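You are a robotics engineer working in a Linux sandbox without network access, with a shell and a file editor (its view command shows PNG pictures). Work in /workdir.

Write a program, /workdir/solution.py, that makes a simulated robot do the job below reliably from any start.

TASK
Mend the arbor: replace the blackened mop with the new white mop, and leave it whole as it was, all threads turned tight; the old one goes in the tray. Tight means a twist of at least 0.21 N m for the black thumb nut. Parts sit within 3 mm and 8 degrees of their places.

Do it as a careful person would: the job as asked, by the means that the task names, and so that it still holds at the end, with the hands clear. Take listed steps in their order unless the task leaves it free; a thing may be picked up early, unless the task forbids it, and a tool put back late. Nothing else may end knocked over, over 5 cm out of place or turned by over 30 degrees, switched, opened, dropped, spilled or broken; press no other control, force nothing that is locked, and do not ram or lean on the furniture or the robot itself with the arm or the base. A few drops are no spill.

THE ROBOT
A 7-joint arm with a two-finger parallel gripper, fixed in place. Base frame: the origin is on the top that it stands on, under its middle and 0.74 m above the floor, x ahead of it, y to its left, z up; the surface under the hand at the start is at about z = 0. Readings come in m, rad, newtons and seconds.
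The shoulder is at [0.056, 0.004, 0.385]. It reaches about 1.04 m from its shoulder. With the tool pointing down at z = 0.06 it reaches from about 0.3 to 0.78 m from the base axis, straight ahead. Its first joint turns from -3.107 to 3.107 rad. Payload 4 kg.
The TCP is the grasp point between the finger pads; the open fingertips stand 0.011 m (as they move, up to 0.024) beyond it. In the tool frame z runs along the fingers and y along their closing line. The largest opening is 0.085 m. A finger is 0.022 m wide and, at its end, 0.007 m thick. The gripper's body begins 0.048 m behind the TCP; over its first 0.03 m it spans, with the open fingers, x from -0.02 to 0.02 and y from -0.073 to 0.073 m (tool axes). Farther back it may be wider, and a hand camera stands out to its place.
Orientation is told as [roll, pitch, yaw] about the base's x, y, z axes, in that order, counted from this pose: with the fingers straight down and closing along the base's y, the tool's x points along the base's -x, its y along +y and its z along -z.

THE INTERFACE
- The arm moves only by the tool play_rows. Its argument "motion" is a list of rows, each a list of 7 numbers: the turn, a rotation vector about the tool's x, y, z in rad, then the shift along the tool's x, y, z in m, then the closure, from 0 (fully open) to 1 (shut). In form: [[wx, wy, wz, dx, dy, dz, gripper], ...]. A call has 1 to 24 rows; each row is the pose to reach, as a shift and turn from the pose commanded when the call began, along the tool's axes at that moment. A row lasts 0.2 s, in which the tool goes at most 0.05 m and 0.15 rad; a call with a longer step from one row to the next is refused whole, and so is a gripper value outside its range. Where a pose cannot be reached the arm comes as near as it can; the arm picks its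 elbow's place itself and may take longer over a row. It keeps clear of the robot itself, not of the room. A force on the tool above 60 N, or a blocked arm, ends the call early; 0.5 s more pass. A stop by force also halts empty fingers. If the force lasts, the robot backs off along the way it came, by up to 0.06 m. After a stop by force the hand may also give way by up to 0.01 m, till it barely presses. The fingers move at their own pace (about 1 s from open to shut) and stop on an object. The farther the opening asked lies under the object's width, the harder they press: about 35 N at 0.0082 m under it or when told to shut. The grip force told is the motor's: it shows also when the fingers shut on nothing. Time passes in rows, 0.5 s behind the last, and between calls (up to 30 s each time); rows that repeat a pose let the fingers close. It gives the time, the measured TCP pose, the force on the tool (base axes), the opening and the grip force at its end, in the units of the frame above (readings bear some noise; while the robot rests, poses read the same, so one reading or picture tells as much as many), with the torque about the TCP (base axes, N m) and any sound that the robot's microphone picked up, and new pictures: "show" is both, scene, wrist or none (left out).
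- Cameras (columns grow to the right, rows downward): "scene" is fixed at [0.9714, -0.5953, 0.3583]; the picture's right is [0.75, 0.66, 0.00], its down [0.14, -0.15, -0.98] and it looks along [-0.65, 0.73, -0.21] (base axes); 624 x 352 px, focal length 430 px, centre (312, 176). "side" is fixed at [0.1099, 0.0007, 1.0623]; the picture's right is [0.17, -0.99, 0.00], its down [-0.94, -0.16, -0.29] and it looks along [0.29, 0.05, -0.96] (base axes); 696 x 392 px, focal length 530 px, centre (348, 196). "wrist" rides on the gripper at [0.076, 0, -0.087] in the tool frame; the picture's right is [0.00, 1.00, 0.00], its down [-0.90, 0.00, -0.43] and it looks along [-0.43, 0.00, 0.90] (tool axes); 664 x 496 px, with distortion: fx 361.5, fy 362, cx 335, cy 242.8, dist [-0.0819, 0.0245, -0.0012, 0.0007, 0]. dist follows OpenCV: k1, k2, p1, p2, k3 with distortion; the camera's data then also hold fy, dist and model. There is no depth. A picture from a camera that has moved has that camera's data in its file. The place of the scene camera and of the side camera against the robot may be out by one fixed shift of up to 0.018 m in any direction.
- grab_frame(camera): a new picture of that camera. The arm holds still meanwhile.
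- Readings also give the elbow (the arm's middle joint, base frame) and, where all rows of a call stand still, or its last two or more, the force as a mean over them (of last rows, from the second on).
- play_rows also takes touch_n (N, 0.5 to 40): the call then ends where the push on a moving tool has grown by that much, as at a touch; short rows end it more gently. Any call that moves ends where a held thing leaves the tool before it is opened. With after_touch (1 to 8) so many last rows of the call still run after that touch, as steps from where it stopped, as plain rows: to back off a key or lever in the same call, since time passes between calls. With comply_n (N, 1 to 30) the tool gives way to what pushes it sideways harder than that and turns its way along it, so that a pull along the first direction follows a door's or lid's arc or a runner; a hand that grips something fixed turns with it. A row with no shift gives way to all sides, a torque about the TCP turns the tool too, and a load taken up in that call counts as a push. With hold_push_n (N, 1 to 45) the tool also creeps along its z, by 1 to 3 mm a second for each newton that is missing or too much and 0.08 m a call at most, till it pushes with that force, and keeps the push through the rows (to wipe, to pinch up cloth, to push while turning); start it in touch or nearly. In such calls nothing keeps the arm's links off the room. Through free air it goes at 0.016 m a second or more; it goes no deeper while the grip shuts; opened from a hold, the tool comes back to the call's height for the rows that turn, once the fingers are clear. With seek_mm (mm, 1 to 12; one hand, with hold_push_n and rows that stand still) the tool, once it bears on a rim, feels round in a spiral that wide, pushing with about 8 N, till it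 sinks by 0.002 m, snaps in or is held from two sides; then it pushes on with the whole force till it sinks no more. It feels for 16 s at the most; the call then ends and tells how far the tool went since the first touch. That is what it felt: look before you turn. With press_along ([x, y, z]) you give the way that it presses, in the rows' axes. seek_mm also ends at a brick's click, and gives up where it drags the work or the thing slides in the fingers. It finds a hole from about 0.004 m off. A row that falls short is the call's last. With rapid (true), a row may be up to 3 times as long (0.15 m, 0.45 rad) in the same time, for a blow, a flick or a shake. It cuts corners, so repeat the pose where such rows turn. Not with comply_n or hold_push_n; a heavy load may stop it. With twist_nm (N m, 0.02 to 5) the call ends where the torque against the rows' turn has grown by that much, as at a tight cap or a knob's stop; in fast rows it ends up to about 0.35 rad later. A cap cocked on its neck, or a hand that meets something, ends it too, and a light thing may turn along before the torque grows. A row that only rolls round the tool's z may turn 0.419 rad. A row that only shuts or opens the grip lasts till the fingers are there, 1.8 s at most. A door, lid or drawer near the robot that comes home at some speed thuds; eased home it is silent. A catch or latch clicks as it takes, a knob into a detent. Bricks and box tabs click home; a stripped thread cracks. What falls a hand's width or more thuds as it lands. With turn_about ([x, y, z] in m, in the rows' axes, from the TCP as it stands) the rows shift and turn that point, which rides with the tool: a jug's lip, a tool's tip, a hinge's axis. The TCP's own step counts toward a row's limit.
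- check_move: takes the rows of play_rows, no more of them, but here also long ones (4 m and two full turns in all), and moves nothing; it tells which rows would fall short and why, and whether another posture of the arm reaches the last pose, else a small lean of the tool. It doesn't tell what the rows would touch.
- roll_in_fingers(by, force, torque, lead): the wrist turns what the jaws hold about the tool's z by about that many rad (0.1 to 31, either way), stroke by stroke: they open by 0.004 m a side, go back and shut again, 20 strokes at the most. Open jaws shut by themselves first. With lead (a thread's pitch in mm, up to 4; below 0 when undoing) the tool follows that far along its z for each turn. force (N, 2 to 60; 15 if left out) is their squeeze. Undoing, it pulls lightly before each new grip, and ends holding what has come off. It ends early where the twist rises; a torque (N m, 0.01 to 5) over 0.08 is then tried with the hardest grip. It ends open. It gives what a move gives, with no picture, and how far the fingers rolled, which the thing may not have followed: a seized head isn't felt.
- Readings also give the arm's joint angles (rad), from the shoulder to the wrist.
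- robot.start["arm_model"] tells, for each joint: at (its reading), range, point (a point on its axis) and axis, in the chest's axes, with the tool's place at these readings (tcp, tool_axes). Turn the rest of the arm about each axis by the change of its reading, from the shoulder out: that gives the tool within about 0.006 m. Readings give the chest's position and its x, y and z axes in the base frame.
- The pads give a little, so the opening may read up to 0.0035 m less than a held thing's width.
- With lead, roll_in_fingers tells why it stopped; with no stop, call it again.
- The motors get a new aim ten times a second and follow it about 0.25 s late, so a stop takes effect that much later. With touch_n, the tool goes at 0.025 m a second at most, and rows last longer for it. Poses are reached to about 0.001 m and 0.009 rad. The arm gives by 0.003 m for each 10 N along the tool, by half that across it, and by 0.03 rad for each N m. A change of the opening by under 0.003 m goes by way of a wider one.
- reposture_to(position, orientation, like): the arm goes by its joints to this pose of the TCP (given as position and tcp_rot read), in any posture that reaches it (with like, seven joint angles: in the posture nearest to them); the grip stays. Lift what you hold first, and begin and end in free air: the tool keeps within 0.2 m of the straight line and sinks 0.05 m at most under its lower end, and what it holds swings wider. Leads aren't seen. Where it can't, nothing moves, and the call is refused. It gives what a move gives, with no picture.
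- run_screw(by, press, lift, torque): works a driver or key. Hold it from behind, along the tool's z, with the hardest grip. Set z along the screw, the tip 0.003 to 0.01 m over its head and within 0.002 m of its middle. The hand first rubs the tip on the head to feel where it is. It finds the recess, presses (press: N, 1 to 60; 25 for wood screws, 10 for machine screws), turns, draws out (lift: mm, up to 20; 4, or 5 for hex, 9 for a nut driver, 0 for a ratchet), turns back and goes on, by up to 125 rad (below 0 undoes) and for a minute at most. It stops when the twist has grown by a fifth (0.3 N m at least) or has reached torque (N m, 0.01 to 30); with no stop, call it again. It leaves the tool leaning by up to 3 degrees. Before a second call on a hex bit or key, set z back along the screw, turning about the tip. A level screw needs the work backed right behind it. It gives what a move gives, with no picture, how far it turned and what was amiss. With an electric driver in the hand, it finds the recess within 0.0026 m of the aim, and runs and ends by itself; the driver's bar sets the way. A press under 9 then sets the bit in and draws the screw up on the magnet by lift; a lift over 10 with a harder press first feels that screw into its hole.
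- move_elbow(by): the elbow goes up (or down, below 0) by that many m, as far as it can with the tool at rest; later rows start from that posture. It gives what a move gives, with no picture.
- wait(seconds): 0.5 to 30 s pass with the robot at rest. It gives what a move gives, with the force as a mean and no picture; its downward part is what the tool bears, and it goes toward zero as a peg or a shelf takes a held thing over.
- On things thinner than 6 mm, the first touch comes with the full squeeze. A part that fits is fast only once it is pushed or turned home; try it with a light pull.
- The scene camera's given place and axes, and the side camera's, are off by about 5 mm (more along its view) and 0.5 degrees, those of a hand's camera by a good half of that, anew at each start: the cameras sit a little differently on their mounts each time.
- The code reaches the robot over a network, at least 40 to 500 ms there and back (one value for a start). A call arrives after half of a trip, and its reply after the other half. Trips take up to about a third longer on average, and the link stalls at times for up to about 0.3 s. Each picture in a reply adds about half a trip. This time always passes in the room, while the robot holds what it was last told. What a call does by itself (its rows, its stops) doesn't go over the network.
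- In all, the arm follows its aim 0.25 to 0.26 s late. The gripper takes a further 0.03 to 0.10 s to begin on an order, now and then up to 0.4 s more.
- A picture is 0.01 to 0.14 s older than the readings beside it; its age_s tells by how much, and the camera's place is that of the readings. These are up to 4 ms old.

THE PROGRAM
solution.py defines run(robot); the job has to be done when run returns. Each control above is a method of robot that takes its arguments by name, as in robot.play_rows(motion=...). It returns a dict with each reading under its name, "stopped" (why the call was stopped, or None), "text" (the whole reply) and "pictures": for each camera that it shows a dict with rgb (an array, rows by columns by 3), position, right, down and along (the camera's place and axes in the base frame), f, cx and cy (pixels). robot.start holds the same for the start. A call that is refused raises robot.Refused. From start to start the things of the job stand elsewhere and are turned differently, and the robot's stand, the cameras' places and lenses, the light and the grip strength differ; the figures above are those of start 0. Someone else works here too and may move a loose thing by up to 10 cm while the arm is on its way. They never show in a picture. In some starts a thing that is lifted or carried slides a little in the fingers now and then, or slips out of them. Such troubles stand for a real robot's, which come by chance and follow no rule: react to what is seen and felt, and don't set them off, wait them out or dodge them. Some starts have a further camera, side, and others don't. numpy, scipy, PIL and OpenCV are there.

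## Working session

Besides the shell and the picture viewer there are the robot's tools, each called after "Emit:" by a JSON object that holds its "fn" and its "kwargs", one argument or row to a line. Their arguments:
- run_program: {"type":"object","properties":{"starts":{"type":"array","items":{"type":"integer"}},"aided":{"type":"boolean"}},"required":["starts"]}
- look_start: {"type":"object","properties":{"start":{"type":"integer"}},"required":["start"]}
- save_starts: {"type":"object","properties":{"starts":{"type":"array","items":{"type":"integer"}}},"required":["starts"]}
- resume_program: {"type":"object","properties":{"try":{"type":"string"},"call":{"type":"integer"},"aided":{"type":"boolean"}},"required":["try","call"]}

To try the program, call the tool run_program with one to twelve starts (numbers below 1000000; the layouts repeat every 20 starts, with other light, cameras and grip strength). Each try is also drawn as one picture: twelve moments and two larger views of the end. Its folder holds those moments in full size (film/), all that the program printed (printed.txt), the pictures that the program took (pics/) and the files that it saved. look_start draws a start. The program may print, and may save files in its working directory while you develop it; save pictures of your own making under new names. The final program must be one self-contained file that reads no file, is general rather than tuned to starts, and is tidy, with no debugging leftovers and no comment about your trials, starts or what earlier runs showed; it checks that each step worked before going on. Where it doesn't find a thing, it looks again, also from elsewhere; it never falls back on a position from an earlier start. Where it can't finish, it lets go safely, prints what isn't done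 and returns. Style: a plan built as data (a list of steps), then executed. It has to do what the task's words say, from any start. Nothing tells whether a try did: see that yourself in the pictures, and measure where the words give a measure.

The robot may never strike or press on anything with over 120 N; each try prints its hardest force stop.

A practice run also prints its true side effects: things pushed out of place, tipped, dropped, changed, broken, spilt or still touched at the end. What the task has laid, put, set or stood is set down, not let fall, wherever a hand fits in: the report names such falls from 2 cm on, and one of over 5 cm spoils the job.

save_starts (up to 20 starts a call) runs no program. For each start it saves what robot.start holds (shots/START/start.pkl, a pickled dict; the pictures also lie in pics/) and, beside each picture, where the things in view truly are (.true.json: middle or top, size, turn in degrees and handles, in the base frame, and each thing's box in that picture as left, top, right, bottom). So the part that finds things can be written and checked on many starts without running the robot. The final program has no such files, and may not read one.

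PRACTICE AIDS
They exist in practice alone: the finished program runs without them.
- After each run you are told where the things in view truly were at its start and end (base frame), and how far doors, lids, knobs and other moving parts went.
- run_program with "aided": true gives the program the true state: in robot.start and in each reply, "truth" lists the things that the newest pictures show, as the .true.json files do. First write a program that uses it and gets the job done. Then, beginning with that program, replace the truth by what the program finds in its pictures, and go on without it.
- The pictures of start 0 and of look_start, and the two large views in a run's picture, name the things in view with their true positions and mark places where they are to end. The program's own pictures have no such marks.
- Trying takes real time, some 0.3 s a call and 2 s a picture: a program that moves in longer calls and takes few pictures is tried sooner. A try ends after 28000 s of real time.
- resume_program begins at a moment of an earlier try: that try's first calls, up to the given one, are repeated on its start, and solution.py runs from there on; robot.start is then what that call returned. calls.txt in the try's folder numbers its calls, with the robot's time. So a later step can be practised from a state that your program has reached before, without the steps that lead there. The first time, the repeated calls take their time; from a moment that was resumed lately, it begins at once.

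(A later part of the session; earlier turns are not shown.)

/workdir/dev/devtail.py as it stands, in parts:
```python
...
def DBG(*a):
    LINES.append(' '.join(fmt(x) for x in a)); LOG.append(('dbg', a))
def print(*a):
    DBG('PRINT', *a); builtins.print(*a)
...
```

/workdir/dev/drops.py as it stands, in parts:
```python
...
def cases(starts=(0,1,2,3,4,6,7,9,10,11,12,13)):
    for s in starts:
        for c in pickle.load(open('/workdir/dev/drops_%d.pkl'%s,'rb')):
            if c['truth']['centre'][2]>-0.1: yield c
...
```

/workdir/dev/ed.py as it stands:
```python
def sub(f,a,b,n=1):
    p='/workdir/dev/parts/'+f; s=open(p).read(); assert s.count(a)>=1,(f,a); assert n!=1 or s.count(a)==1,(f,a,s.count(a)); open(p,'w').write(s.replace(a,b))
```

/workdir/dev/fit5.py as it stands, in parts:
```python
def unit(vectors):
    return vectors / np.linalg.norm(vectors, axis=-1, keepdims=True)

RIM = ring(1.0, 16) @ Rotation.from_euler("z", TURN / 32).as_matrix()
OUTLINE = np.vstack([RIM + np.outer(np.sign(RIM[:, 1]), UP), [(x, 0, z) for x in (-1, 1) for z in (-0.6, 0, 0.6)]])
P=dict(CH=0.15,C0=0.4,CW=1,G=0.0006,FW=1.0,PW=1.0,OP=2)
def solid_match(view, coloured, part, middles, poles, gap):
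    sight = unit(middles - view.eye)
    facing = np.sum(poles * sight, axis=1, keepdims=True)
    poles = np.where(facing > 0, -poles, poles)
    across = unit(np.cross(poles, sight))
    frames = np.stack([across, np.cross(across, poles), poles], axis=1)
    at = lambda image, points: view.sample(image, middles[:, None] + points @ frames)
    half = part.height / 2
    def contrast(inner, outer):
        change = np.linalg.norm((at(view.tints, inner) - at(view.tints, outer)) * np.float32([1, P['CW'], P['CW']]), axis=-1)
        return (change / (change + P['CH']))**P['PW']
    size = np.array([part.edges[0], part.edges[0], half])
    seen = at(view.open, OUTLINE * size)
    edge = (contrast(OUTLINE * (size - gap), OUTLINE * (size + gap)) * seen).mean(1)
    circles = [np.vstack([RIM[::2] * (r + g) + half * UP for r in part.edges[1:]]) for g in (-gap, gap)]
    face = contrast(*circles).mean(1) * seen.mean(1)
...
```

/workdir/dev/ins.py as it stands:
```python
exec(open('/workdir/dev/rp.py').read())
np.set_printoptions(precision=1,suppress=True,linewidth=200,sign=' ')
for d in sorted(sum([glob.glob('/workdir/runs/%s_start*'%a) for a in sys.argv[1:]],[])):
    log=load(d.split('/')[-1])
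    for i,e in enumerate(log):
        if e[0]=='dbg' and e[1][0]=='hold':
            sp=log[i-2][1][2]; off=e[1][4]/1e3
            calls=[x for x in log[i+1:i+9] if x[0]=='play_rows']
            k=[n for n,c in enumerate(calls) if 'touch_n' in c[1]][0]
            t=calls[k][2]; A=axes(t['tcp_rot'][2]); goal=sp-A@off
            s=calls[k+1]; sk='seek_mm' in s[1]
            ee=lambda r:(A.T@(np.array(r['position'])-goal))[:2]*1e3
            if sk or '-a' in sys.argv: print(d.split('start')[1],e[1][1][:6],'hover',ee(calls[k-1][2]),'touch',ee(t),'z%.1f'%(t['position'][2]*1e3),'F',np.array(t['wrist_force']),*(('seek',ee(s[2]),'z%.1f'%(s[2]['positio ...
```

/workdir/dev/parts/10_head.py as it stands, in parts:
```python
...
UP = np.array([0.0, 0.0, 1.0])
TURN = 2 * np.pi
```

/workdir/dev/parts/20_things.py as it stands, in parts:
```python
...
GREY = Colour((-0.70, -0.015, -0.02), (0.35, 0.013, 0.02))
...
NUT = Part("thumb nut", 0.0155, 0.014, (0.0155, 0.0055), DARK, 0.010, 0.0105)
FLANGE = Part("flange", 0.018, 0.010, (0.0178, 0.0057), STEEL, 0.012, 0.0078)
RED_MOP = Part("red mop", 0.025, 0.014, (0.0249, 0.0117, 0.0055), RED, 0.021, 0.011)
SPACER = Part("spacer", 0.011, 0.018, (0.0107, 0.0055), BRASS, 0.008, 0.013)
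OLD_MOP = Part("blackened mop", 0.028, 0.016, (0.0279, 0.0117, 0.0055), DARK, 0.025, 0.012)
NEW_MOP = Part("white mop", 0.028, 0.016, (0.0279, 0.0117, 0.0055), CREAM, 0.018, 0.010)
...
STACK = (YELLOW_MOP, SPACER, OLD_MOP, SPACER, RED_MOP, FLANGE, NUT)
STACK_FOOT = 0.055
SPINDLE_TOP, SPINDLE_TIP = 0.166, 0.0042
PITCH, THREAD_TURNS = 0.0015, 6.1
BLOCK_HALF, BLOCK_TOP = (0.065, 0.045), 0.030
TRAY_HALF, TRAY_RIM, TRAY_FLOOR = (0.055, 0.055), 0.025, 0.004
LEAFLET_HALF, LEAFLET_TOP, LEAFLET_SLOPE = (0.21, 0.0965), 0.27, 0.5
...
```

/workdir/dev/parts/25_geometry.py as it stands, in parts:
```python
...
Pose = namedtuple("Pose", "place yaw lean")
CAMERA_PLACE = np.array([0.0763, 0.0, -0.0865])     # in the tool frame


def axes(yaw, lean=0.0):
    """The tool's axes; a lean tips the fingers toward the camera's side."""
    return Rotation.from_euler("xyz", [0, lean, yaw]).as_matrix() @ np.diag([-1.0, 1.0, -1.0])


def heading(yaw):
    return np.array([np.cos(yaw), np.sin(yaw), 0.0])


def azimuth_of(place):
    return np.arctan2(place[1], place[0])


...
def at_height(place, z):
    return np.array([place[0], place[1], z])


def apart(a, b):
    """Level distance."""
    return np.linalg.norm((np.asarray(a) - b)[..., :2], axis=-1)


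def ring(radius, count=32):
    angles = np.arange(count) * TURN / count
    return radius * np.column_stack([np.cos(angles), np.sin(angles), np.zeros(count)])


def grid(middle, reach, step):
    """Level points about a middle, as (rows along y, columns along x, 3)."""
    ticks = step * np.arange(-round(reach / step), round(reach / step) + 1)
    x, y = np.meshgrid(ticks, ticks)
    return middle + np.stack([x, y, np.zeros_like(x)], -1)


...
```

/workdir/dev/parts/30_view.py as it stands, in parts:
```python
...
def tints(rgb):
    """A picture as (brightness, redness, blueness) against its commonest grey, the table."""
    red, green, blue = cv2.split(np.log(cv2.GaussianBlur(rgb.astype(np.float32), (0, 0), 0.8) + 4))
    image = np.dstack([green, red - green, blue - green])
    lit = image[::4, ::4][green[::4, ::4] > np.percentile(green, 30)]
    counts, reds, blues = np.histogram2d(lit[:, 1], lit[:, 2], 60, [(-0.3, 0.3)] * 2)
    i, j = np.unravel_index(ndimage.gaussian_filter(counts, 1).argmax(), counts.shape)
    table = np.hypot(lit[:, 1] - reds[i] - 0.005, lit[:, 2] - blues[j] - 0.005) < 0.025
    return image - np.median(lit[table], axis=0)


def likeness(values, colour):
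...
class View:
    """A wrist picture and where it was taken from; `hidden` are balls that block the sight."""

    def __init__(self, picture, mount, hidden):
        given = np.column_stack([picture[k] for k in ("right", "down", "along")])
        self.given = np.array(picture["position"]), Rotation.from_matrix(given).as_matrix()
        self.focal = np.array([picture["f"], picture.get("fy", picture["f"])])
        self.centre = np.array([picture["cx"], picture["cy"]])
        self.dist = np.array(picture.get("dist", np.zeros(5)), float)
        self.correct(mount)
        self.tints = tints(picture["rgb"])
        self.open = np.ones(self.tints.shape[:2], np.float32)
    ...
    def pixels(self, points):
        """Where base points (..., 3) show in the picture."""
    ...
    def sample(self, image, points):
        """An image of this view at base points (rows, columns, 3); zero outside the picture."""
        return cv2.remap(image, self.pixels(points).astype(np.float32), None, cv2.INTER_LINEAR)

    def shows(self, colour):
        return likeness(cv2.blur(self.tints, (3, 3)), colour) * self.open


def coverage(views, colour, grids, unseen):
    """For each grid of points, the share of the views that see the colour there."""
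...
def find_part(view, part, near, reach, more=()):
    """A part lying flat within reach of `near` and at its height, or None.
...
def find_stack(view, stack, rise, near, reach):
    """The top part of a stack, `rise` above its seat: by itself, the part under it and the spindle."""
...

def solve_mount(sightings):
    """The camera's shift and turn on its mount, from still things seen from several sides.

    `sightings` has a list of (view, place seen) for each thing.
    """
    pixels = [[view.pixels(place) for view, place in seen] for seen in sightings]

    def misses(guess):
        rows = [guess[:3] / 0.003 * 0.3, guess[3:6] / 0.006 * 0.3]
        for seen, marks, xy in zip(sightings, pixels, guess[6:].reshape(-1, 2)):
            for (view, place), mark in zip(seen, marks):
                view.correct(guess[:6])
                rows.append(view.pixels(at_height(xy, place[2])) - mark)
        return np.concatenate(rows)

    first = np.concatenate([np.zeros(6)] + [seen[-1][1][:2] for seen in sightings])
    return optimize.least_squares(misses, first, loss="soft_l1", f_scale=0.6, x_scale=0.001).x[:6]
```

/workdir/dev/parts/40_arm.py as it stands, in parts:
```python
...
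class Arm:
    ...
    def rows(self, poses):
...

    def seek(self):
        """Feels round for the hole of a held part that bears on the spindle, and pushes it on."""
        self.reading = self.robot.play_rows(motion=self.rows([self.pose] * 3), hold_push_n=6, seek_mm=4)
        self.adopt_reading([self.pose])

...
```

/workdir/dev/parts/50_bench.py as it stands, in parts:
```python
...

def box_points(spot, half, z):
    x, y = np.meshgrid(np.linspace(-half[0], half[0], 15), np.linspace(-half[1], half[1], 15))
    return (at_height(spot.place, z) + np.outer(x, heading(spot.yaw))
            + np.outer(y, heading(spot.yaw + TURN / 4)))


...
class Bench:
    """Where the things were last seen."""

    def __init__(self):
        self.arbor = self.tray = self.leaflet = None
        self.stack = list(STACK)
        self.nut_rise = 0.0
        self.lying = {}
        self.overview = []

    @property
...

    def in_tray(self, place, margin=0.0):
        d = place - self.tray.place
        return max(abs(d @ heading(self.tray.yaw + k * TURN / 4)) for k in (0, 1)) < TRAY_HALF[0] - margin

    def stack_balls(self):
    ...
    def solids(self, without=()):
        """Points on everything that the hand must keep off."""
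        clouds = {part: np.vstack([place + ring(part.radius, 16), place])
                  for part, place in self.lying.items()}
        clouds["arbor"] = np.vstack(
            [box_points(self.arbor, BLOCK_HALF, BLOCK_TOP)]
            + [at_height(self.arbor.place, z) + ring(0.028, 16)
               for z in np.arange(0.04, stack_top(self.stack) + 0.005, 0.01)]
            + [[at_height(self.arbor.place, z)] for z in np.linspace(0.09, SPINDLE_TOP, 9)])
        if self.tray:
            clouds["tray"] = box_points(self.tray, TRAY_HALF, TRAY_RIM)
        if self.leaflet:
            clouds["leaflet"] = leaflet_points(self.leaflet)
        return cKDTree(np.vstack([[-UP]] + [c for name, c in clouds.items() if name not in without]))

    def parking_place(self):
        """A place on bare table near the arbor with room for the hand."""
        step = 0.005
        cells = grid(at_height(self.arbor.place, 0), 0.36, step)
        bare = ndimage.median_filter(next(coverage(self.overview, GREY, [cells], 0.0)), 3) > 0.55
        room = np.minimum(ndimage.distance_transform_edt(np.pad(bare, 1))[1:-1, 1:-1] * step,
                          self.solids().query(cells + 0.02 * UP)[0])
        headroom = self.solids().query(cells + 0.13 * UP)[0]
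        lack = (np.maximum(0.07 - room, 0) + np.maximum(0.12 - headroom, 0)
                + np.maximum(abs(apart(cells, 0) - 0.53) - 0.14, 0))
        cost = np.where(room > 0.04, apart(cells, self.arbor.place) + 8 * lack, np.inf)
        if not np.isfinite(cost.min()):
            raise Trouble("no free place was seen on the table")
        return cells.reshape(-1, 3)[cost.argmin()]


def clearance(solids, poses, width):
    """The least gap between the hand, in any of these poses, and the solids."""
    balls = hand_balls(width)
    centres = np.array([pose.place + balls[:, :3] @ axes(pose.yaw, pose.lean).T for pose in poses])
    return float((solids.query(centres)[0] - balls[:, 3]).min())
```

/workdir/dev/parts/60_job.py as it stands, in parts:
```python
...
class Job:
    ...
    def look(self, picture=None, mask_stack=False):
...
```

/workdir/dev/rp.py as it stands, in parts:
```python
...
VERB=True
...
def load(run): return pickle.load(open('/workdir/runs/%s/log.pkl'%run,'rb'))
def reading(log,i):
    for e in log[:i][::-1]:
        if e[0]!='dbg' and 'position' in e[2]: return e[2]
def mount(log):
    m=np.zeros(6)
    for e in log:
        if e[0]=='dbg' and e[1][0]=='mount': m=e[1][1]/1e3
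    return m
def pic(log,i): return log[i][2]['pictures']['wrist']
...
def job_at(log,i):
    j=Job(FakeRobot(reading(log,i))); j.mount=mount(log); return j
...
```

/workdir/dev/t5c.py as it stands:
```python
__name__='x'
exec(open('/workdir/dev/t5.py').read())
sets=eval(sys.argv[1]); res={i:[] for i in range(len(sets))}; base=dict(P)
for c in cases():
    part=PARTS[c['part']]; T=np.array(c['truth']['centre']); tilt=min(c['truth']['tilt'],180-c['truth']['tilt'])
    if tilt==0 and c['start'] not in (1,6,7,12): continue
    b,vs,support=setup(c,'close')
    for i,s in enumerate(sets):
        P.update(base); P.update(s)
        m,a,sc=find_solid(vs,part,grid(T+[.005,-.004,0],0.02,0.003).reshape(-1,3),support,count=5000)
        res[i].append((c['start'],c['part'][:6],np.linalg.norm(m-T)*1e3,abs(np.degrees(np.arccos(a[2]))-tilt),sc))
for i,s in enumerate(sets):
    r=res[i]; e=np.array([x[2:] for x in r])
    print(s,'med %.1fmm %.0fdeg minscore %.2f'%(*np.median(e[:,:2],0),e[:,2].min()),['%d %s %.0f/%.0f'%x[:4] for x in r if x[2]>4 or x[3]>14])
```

```bash
cd /workdir
python dev/ins.py 018 | cut -c1-190; python dev/stats.py 018 | cut -c1-330
python - <<'E'
exec(open('/workdir/dev/rp.py').read()); VERB=False
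D=[]
for d in sorted(glob.glob('/workdir/runs/018_start*')):
    log=load(d.split('/')[-1])
    for e in log:
        if e[0]=='dbg' and e[1][0]=='hold': D.append(e[1][3]-e[1][2])
D=np.array(D); print(np.round(np.sort(D[:,0]),1)); print(np.round(np.sort(D[:,1]),1))
E
```

```text
10 white  hover [ 1.   0.1] touch [ 0.9 -0.4] z190.4 F [-1.4 -0.7 -0.2] seek [ 0.3 -0.3] z117.7 9.0s [-1.1  0.7  4.8]  dx-0.5
10 red mo hover [-0.3  0.1] touch [ 0.2 -0.1] z166.1 F [-2.6 -1.4 -1.8] seek [-0.3  0.4] z145.3 14.0s [-1.4  0.3  0.4] stopped in row 3: it dx-0.3
10 flange hover [ 1.5  0.7] touch [ 0.3 -0.1] z190.2 F [ 0.3  0.1  0. ] seek [-1.8 -0.9] z159.2 5.2s [-0.6  0.8 -0.2] stopped in row 3: it dx-1.3
10 thumb  hover [ 0.5 -0.6] touch [-0.3 -0.8] z192.4 F [-0.3 -0.5 -0.3] seek [-4.7 -0.1] z180.8 6.9s [-0.5 -0.1 -0.6] stopped in row 3: it dx-2.7
11 white  hover [-0.3  0.4] touch [ 0.  1.] z190.2 F [ 0.3  0.3  0.5] seek [-1.   0.6] z117.5 8.2s [ 0.4  0.8  0.9] stopped in row 3: it dx0.2
11 red mo hover [-0.5  1. ] touch [-0.5  0.1] z187.2 F [-0.6 -0.4  0.4] seek [-1.9  0.2] z143.5 6.3s [-0.7  0.2  1.9] stopped in row 3: it dx0.4
11 thumb  hover [ 0.  -0.1] touch [-0.  -0.2] z191.8 F [-0.5 -0.3  0.4] seek [-4.2 -0.5] z180.2 5.8s [ 0.6 -0.5  0.3] stopped in row 3: it dx-2.7
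12 spacer hover [-0.8 -0.3] touch [ 0.2  0.2] z172.1 F [-0.2 -0.3 -0.6] seek [-0.9 -0.7] z132.2 9.7s [ 0.5 -1.7  1.3] stopped in row 3: it dx-1.4
12 thumb  hover [-0.5  0.9] touch [-1.2  0.6] z190.2 F [-0.7 -0.5  0.8] seek [-2.   0.6] z180.1 3.7s [-0.2  0.  -0.5] stopped in row 3: it dx-0.9
14 spacer hover [ 0.4  0.2] touch [-1.1 -0.3] z192.9 F [-0.2  0.   0.6] seek [-1.4 -0.2] z132.0 7.2s [-0.5  0.4  0.7] stopped in row 3: it dx-1.7
14 thumb  hover [ 0.7  0.2] touch [-1.3 -0.2] z190.9 F [-0.6  0.1  0.9] seek [-2.2 -0.1] z180.4 3.3s [-0.4  0.5  0. ] stopped in row 3: it dx-1.3
15 spacer hover [-0.1  0.1] touch [-0.7 -0.5] z193.3 F [-1.3  0.  -1.1] seek [-1.4 -0.8] z132.8 6.8s [-0.3 -0.4  0.8] stopped in row 3: it dx-1.9
15 flange hover [ 0.1 -0.5] touch [ 0.1  0.8] z189.5 F [ 0.  -0.5 -0.1] seek [-2.  -1.5] z158.3 6.2s [ 0.1 -0.3  0.7] stopped in row 3: it dx-0.3
15 thumb  hover [ 0.2  0.1] touch [ 1. -0.] z193.2 F [-0.4 -0.8  0.6] seek [-3.  -0.2] z181.2 6.8s [ 0.1 -0.5  1.2] stopped in row 3: it dx-1.7
17 white  hover [-0.3  0.8] touch [ 0.  -0.2] z189.4 F [-0.2  0.4 -0.2] seek [-5.2  4.4] z117.5 23.3s [ 0.8  8.7  3. ]  dx0.1
17 red mo hover [ 0.  -0.4] touch [-0.1 -0.2] z187.2 F [ 0.3 -0.3  0.2] seek [-0.7 -0.3] z144.2 6.4s [-0.1  0.4 -0.4] stopped in row 3: it dx-0.2
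17 flange hover [-0.4  0.3] touch [-0.9 -0. ] z188.1 F [-0.7  0.2 -1. ] seek [-1.3 -0.5] z159.3 5.4s [-0.4 -0.4 -0.8] stopped in row 3: it dx-0.4
17 thumb  hover [ 0.2 -0.6] touch [ 0.9 -0.4] z191.8 F [-0.7 -0.6  0.4] seek [-4.1  0.3] z180.4 6.0s [ 1.2  0.   0.3] stopped in row 3: it dx-2.6
5 flange hover [-0.1  0.2] touch [-0.4 -0. ] z190.7 F [-0.3  0.   0.7] seek [ 2.3  0.7] z159.6 5.9s [ 0.6 -0.3  0.2] stopped in row 3: it dx1.0
5 thumb  hover [ 1.2  0.7] touch [ 0.7  1.5] z192.9 F [ 0.5 -0.1  0.5] seek [ 2.7  0.4] z181.1 4.1s [ 0.5  0.2  1.2] stopped in row 3: it dx1.1
7 spacer hover [ 0.4 -0.3] touch [ 0.2  0.3] z192.1 F [ 0.4 -0.7  0.9] seek [-3.5  2. ] z130.6 24.6s [-0.2  7.5  4.1]  dx-0.8
7 flange hover [ 1.   0.1] touch [ 0.6  0. ] z191.6 F [ 1.2  0.  -0.6] seek [ 3.3 -0.3] z160.6 5.2s [ 0.4 -0.4  0.3] stopped in row 3: it dx0.4
7 thumb  hover [ 0.1  0.9] touch [-0.2 -0.2] z193.2 F [-0.1  0.2  0. ] seek [ 2.5  0.8] z181.1 4.1s [ 0.2 -0.1  0.3] stopped in row 3: it dx0.8
8 white  hover [ 0.1 -0. ] touch [ 1.1  0. ] z149.1 F [ 1.  -2.6 -0.6] seek [ 1.2  0.4] z117.5 12.6s [ 0.  -0.5  1.9] stopped in row 3: it dx0.1
8 spacer hover [ 0.2 -0.4] touch [-0.5  0.4] z193.1 F [ 0.2  0.2 -0.9] seek [-1.2 -0.5] z131.7 14.5s [ 0.1 -0.6 -0.7] stopped in row 3: it dx-2.4
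8 red mo hover [ 0.1 -1.3] touch [ 0.4 -0.6] z189.1 F [ 0.8 -1.6  0. ] seek [ 1.4  0.3] z145.8 6.4s [ 0.  -0.4  0.2] stopped in row 3: it dx-0.0
8 thumb  hover [ 0.4 -0.2] touch [-0.1 -1.5] z192.9 F [-0.5 -1.   0. ] seek [-2.   0.9] z180.8 5.1s [ 1.  -0.3  1.5] stopped in row 3: it dx-2.4
018_start5 Fmax (np.float64(5.9), 'tighten the nu') seeks ['flange', 'nut ba'] M ['-0.10', '-0.14'] []
018_start7 Fmax (np.float64(8.5), 'put the spacer') seeks ['spacer', 'flange', 'nut ba'] M ['-0.06', '-0.01'] ['arbor moved 4 @put the spacer back']
018_start8 Fmax (np.float64(5.6), 'unscrew the nu') seeks ['white ', 'spacer', 'red mo', 'nut ba'] M ['0.00', '-0.02'] []
018_start9 Fmax (np.float64(4.7), 'tighten the nu') seeks [] M ['-0.11', '-0.15'] []
018_start10 Fmax (np.float64(6.9), 'tighten the nu') seeks ['white ', 'red mo', 'flange', 'nut ba'] M ['-0.19', '-0.23'] []
018_start11 Fmax (np.float64(4.0), 'tighten the nu') seeks ['white ', 'red mo', 'nut ba'] M ['-0.09', '-0.06'] []
018_start12 Fmax (np.float64(4.5), 'tighten the nu') seeks ['spacer', 'nut ba'] M ['-0.10', '0.06'] ['slide white mop [-0.3 -0.2  9.8]->[-0.1  0.   3.4]']
018_start13 Fmax (np.float64(4.4), 'unscrew the nu') seeks [] M ['-0.06', '-0.12'] []
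018_start14 Fmax (np.float64(4.0), 'unscrew the nu') seeks ['spacer', 'nut ba'] M ['-0.12', '-0.16'] []
018_start15 Fmax (np.float64(5.1), 'unscrew the nu') seeks ['spacer', 'flange', 'nut ba'] M ['-0.08', '-0.21'] []
018_start16 Fmax (np.float64(4.1), 'tighten the nu') seeks [] M ['-0.08', '-0.06'] ['slide flange [ 0.6  0.3 15.1]->[ 0.9  0.3 16.8]']
018_start17 Fmax (np.float64(9.2), 'put the white ') seeks ['white ', 'red mo', 'flange', 'nut ba'] M ['-0.15', '-0.11'] ['arbor moved 6 @put the white mop on']
[-5.1 -0.8 -0.8 -0.8 -0.7 -0.7 -0.7 -0.7 -0.5 -0.5 -0.5 -0.5 -0.4 -0.4
 -0.4 -0.4 -0.3 -0.3 -0.3 -0.2 -0.2 -0.2 -0.2 -0.2 -0.2 -0.1 -0.1 -0.1
 -0.1 -0.1 -0.1 -0.1 -0.1 -0.  -0.  -0.   0.   0.1  0.1  0.1  0.1  0.1
  0.2  0.2  0.2  0.2  0.2  0.2  0.3  0.3  0.3  0.3  0.3  0.4  0.5  0.5
  0.6  0.7  0.9  1.7]
[-0.7 -0.7 -0.6 -0.6 -0.5 -0.5 -0.4 -0.4 -0.4 -0.3 -0.3 -0.3 -0.3 -0.3
 -0.3 -0.3 -0.3 -0.3 -0.3 -0.2 -0.2 -0.2 -0.2 -0.2 -0.1 -0.1 -0.1 -0.1
 -0.1 -0.1 -0.1 -0.  -0.  -0.  -0.   0.   0.   0.   0.   0.   0.   0.
  0.1  0.1  0.1  0.1  0.1  0.1  0.1  0.1  0.2  0.2  0.2  0.3  0.3  0.3
  0.3  0.3  0.4  0.6]
```

```bash
cd /workdir && cat > dev/t6.py <<'E'
exec(open('/workdir/dev/rp.py').read()); VERB=False
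import collections
R=collections.defaultdict(list)
NEXT={2:[OLD_MOP,NEW_MOP],3:[SPACER],4:[RED_MOP],5:[FLANGE],6:[NUT]}
for d in sorted(glob.glob('/workdir/runs/018_start*')):
    log=load(d.split('/')[-1]); m=mount(log)
    for i,e in enumerate(log):
        if e[0]!='grab_frame': continue
        r=reading(log,i); T=e[2]['truth']; blk=[t for t in T if t['name']=='arbor block']
        if not blk or abs(r['position'][2]-.21)>.003 or abs(r['tcp_rot'][1])>.1: continue
        ax=np.array(blk[0]['centre'])
        if not .04<apart(r['position'],ax)<.05: continue
        on=[t for t in T if 'centre' in t and t['name']!='arbor block' and apart(t['centre'],ax)<.004]
        if not on: continue
        top=max(t['centre'][2] for t in on)
        n={.078:2,.095:3,.112:4,.128:5,.14:6}.get(round(top,3))
        if not n: continue
        stack=list(STACK[:n])
        if n>2 and not any(t['name']=='blackened mop' for t in on): stack[2]=NEW_MOP
        j=job_at(log,i); v=j.look({**pic(log,i),'position':j.arm.place+j.arm.axes@CAMERA_PLACE})
        s=find_stack(v,stack,0,ax,0.02); R['pos',stack[-1].name,n].append(s.quality if s else 0)
        for p in NEXT[n]:
            s=find_stack(v,stack+[p],PITCH*THREAD_TURNS*(p is NUT),ax,0.01); R['neg',p.name,n].append(s.quality if s else 0)
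for k in sorted(R): print(k,len(R[k]),np.round([min(R[k]),np.median(R[k]),max(R[k])],2))
E
python dev/t6.py
```

```text
('neg', 'blackened mop', 2) 12 [0. 0. 0.]
('neg', 'flange', 5) 35 [0. 0. 0.]
('neg', 'red mop', 4) 36 [0. 0. 0.]
('neg', 'spacer', 3) 37 [0. 0. 0.]
('neg', 'thumb nut', 6) 36 [0.   0.   0.33]
('neg', 'white mop', 2) 12 [0. 0. 0.]
('pos', 'blackened mop', 3) 14 [0.44 0.54 0.6 ]
('pos', 'flange', 6) 36 [0.55 0.61 0.67]
('pos', 'red mop', 5) 35 [0.49 0.61 0.64]
('pos', 'spacer', 2) 12 [0.4  0.45 0.49]
('pos', 'spacer', 4) 36 [0.49 0.58 0.64]
('pos', 'white mop', 3) 23 [0.45 0.52 0.58]
```

```bash
cd /workdir && cp -r dev/parts dev/parts_017 && cat > /tmp/e1.py <<'E'
exec(open('/workdir/dev/ed.py').read())
# ---- things
sub('20_things.py','BLOCK_HALF, BLOCK_TOP = (0.065, 0.045), 0.030','BLOCK_HALF, BLOCK_TOP = (0.065, 0.045), 0.028')
sub('20_things.py','STACK_FOOT = 0.055\n','STACK_FOOT = 0.055\nNUT_BOSS = 0.0095    # the radius of the step on the nut\'s lower face\n')
# ---- geometry
sub('25_geometry.py','''def ring(radius, count=32):''','''def unit(vectors):
    return vectors / np.linalg.norm(vectors, axis=-1, keepdims=True)


def at_radius(place, least, most, z):
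    """The place brought within these distances of the robot's base, at a height."""
    return np.clip(apart(place, 0), least, most) * heading(azimuth_of(place)) + z * UP


def within(spot, half, points):
    """Whether the points are over the rectangle of this half size at a spot."""
    sides = np.array([heading(spot.yaw), heading(spot.yaw + TURN / 4)])
    return (abs((points - spot.place) @ sides.T) < half).all(-1)


def underside(part, upright):
    """How far a part reaches below its middle; `upright` is the cosine of its tilt."""
    return part.radius * np.sqrt(np.maximum(1 - upright ** 2, 0)) + part.height / 2 * abs(upright)


def ring(radius, count=32):''')
sub('25_geometry.py','CAMERA_PLACE = np.array([0.0763, 0.0, -0.0865])     # in the tool frame\n','CAMERA_PLACE = np.array([0.0763, 0.0, -0.0865])     # in the tool frame\nFINGER_HALF_WIDTH = 0.011\n')
# ---- view
sub('30_view.py','''    """A wrist picture and where it was taken from; `hidden` are balls that block the sight."""

    def __init__(self, picture, mount, hidden):''','''    """A wrist picture and where it was taken from."""

    def __init__(self, picture, mount):''')
sub('30_view.py','''np.float32)
        for ball in hidden:
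            outline = self.pixels(ball[:3] + ring(1.1 * ball[3], 16) @ self.axes.T)
            cv2.fillConvexPoly(self.open, outline.astype(np.int32), 0)
''','''np.float32)

    def hide(self, balls):
        """Leaves out of the view what these balls (x, y, z, radius) cover."""
        for ball in balls:
            outline = self.pixels(ball[:3] + ring(1.1 * ball[3], 16) @ self.axes.T)
            cv2.fillConvexPoly(self.open, outline.astype(np.int32), 0)
        return self
''')
sub('30_view.py','''def solve_mount(sightings):''','''def shows_boss(view, place):
    """Whether the nut at this place has its stepped face up."""
    face = np.stack([place + ring(NUT_BOSS + off) for off in np.linspace(-0.002, 0.002, 9)])
    DBG('boss', np.ptp(view.sample(view.tints, face)[..., 0], axis=0).mean())  # DEV
    return np.ptp(view.sample(view.tints, face)[..., 0], axis=0).mean() > 0.1


# A part in any attitude: its middle, and the pole, which is the way its hole points.
Solid = namedtuple("Solid", "middle pole score")
RIM = ring(1.0, 32)[1::2]
OUTLINE = np.vstack([RIM + np.outer(np.sign(RIM[:, 1]), UP),
                     [(x, 0, z) for x in (-1, 1) for z in (-0.6, 0, 0.6)]])


def solid_match(view, coloured, part, middles, poles, gap):
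    """For each middle and pole, how well the view shows the part there, and how much of it is in sight."""
    sight = unit(middles - view.eye)
    facing = np.sum(poles * sight, axis=1)
    poles = poles * -np.sign(facing)[:, None]
    across = unit(np.cross(poles, sight))
    frames = np.stack([across, np.cross(across, poles), poles], axis=1)

    def at(image, points):
        return view.sample(image, middles[:, None] + points @ frames)

    def contrast(inner, outer):
        change = np.linalg.norm(at(view.tints, inner) - at(view.tints, outer), axis=-1)
        return change / (change + 0.15)

    size = np.array([part.edges[0], part.edges[0], part.height / 2])
    seen = at(view.open, OUTLINE * size)
    outline = (contrast(OUTLINE * (size - gap), OUTLINE * (size + gap)) * seen).mean(1)
    face = contrast(*(np.vstack([RIM[::2] * (radius + off) + size * UP for radius in part.edges[1:]])
                      for off in (-gap, gap))).mean(1) * seen.mean(1)
    colour = (at(coloured, OUTLINE * [part.face, part.face, size[2] - 0.003]).mean(1)
              * (1 - at(coloured, OUTLINE * (size + 0.005)).mean(1)) ** 2)
    weight = np.minimum(1.5 * abs(facing), 1)
    return (outline + weight * face) / (1 + weight) * (0.3 + 0.7 * colour), seen.mean(1)


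def find_solid(views, part, rests):
    """The part resting on one of these points: the best of many guesses, bettered round by round."""
    random, count, kept = np.random.default_rng(0), 12000, 120
    coloured = [view.shows(part.colour) * (1 - view.shows(GREY)) for view in views]
    poles = unit(random.normal(size=(count, 3)) + np.outer(random.random(count) < 0.3, 20 * UP))
    middles = (random.choice(rests, count) + random.normal(0, 0.001, (count, 3))
               + np.outer(underside(part, poles[:, 2]), UP))
    for spread in np.geomspace(1, 0.1, 14):
        match, seen = np.sum([solid_match(view, image, part, middles, poles, 0.0003 + 0.0022 * spread)
                              for view, image in zip(views, coloured)], axis=0)
        score = match / np.maximum(seen, 2.0)
        best = np.tile(np.argsort(-score)[:kept], 10)
        noise = random.normal(0, spread, (2, len(best), 3))
        noise[:, :kept] = 0
        middles, poles = middles[best] + 0.003 * noise[0], unit(poles[best] + 0.25 * noise[1])
    DBG('solid', part.name, middles[0], poles[0], score.max())  # DEV
    return Solid(middles[0], poles[0] * np.sign(poles[0, 2]), float(score.max()))


def solve_mount(sightings):''')
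# ---- arm
sub('40_arm.py','''    def seek(self):
        """Feels round for the hole of a held part that bears on the spindle, and pushes it on."""
        self.reading = self.robot.play_rows(motion=self.rows([self.pose] * 3), hold_push_n=6, seek_mm=4)''','''    def seek(self, mm):
        """Feels round for the hole of a held part that bears on the spindle, and pushes it on."""
        self.reading = self.robot.play_rows(motion=self.rows([self.pose] * 3), hold_push_n=6, seek_mm=mm)''')
# ---- bench
sub('50_bench.py','''def box_points(spot, half, z):
    x, y = np.meshgrid(np.linspace(-half[0], half[0], 15), np.linspace(-half[1], half[1], 15))
    return (at_height(spot.place, z) + np.outer(x, heading(spot.yaw))
            + np.outer(y, heading(spot.yaw + TURN / 4)))
''','''def box_points(spot, half, top, hollow):
    """The sides of a box on the table and, unless it is hollow, its top."""
    ticks = np.linspace(-1, 1, 21)
    return np.array([spot.place + x * half[0] * heading(spot.yaw) + y * half[1] * heading(spot.yaw + TURN / 4)
                     + z * UP for x in ticks for y in ticks for z in (top / 3, 2 * top / 3, top)
                     if max(abs(x), abs(y)) == 1 or (z == top and not hollow)])
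''')
sub('50_bench.py','''    """Where the things were last seen."""
''','''    """Where the things were last seen: a loose part is either lying flat, or astray near a place."""
''')
sub('50_bench.py','''        self.lying = {}
''','''        self.lying, self.astray = {}, {}
''')
sub('50_bench.py','''    def in_tray(self, place, margin=0.0):
        d = place - self.tray.place
        return max(abs(d @ heading(self.tray.yaw + k * TURN / 4)) for k in (0, 1)) < TRAY_HALF[0] - margin
''','''    def in_tray(self, points):
        return within(self.tray, TRAY_HALF, points)

    def ground(self, points):
        """The points under these on the table, the block or the tray's floor."""
        z = BLOCK_TOP * within(self.arbor, BLOCK_HALF, points) + TRAY_FLOOR * self.in_tray(points)
        return points * (1 - UP) + np.multiply.outer(z, UP)
''')
sub('50_bench.py','[box_points(self.arbor, BLOCK_HALF, BLOCK_TOP)]','[box_points(self.arbor, BLOCK_HALF, BLOCK_TOP, hollow=False)]')
sub('50_bench.py','box_points(self.tray, TRAY_HALF, TRAY_RIM)','box_points(self.tray, TRAY_HALF, TRAY_RIM, hollow=True)')
sub('50_bench.py','''        return cells.reshape(-1, 3)[cost.argmin()]
''','''        return cells.reshape(-1, 3)[cost.argmin()]

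    def likely_rests(self, views, part, near):
        """Points where the views show a part's colour and nothing else is known to be."""
        step = 0.003
        cells = self.ground(grid(near, 0.4, step))
        coloured, bare = (next(coverage(views, colour, [cells + 0.75 * part.height * UP], 0.0))
                          for colour in (part.colour, GREY))
        likely = ndimage.uniform_filter(coloured * (1 - bare), round(2 * part.radius / step)) > 0.15
        likely &= apart(cells, self.arbor.place) > 0.025
        for other, place in self.lying.items():
            likely &= apart(cells, place) > other.radius
        if self.leaflet:
            likely &= ~within(self.leaflet, LEAFLET_HALF, cells)
        return cells[likely]
''')
E
python /tmp/e1.py && cat > /tmp/b.py <<'E'
exec(open('/workdir/dev/drops.py').read())
def views(c,key):
    return [View({**p,'position':np.array(r['position'])+Rotation.from_euler('xyz',r['tcp_rot']).as_matrix()@axes(0)@CAMERA_PLACE},c['mount']) for p,r in c[key]]
for c in cases():
    if c['part']=='thumb nut' and c['truth']['tilt'] in (0,180):
        out=[]
        for v in views(c,'close'):
            s=find_part(v,NUT,np.array(c['truth']['centre'])+.007*UP,.01)
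            if not s: out.append('none'); continue
            face = np.stack([s.place + ring(NUT_BOSS + off) for off in np.linspace(-0.002, 0.002, 9)])
            out.append('%.3f q%.2f s%.2f'%(np.ptp(v.sample(v.tints, face)[..., 0], axis=0).mean(),s.quality,s.scale))
        print(c['start'],c['truth']['tilt'],out)
for d in sorted(glob.glob('/workdir/runs/018_start*')):
    log=load(d.split('/')[-1]); m=mount(log); out=[]
    for i,e in enumerate(log):
        if e[0]=='dbg' and e[1][0]=='part' and e[1][1]=='thumb nut' and e[1][2][2]<.02 and log[i-1][0]=='grab_frame' and abs(reading(log,i)['position'][2]-.09)<.003:
            r=reading(log,i); v=View({**pic(log,i-1),'position':np.array(r['position'])+Rotation.from_euler('xyz',r['tcp_rot']).as_matrix()@axes(0)@CAMERA_PLACE},m)
            face = np.stack([e[1][2] + ring(NUT_BOSS + off) for off in np.linspace(-0.002, 0.002, 9)])
            out.append('%.3f'%np.ptp(v.sample(v.tints, face)[..., 0], axis=0).mean())
    print(d[-7:],out,end=' ')
E
python /tmp/b.py
```

```text
0 180 ['0.178 q0.66 s-0.01', '0.124 q0.54 s0.03', '0.192 q0.69 s-0.01']
1 180 ['0.137 q0.61 s0.03', '0.176 q0.67 s-0.01', '0.161 q0.63 s-0.01']
2 0 ['0.040 q0.61 s0.03', '0.031 q0.62 s0.06', '0.038 q0.61 s0.03']
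3 0 ['0.032 q0.63 s0.06', '0.035 q0.61 s0.03', '0.033 q0.65 s0.06']
6 0 ['0.055 q0.66 s0.06', '0.035 q0.61 s0.06', '0.048 q0.63 s0.03']
7 180 ['0.184 q0.61 s0.01', '0.147 q0.58 s0.03', '0.201 q0.65 s0.00']
9 0 ['0.034 q0.61 s0.03', '0.032 q0.62 s0.05', '0.036 q0.64 s0.04']
10 0 ['0.040 q0.56 s0.00', '0.032 q0.60 s0.06', '0.044 q0.64 s0.02']
11 0 ['0.057 q0.61 s0.06', '0.049 q0.59 s0.03', '0.035 q0.60 s0.06']
12 0 ['0.033 q0.54 s0.02', '0.029 q0.60 s0.05', '0.042 q0.61 s0.04']
start10 ['0.029', '0.036'] start11 ['0.027', '0.027'] start12 ['0.032', '0.032'] start13 ['0.020', '0.028'] start14 ['0.031', '0.026'] start15 ['0.033', '0.032'] start16 ['0.037', '0.042'] start17 ['0.019', '0.032'] _start5 ['0.016', '0.019'] _start7 ['0.028', '0.026'] _start8 ['0.032', '0.036'] _start9 ['0.025', '0.027'] 
```

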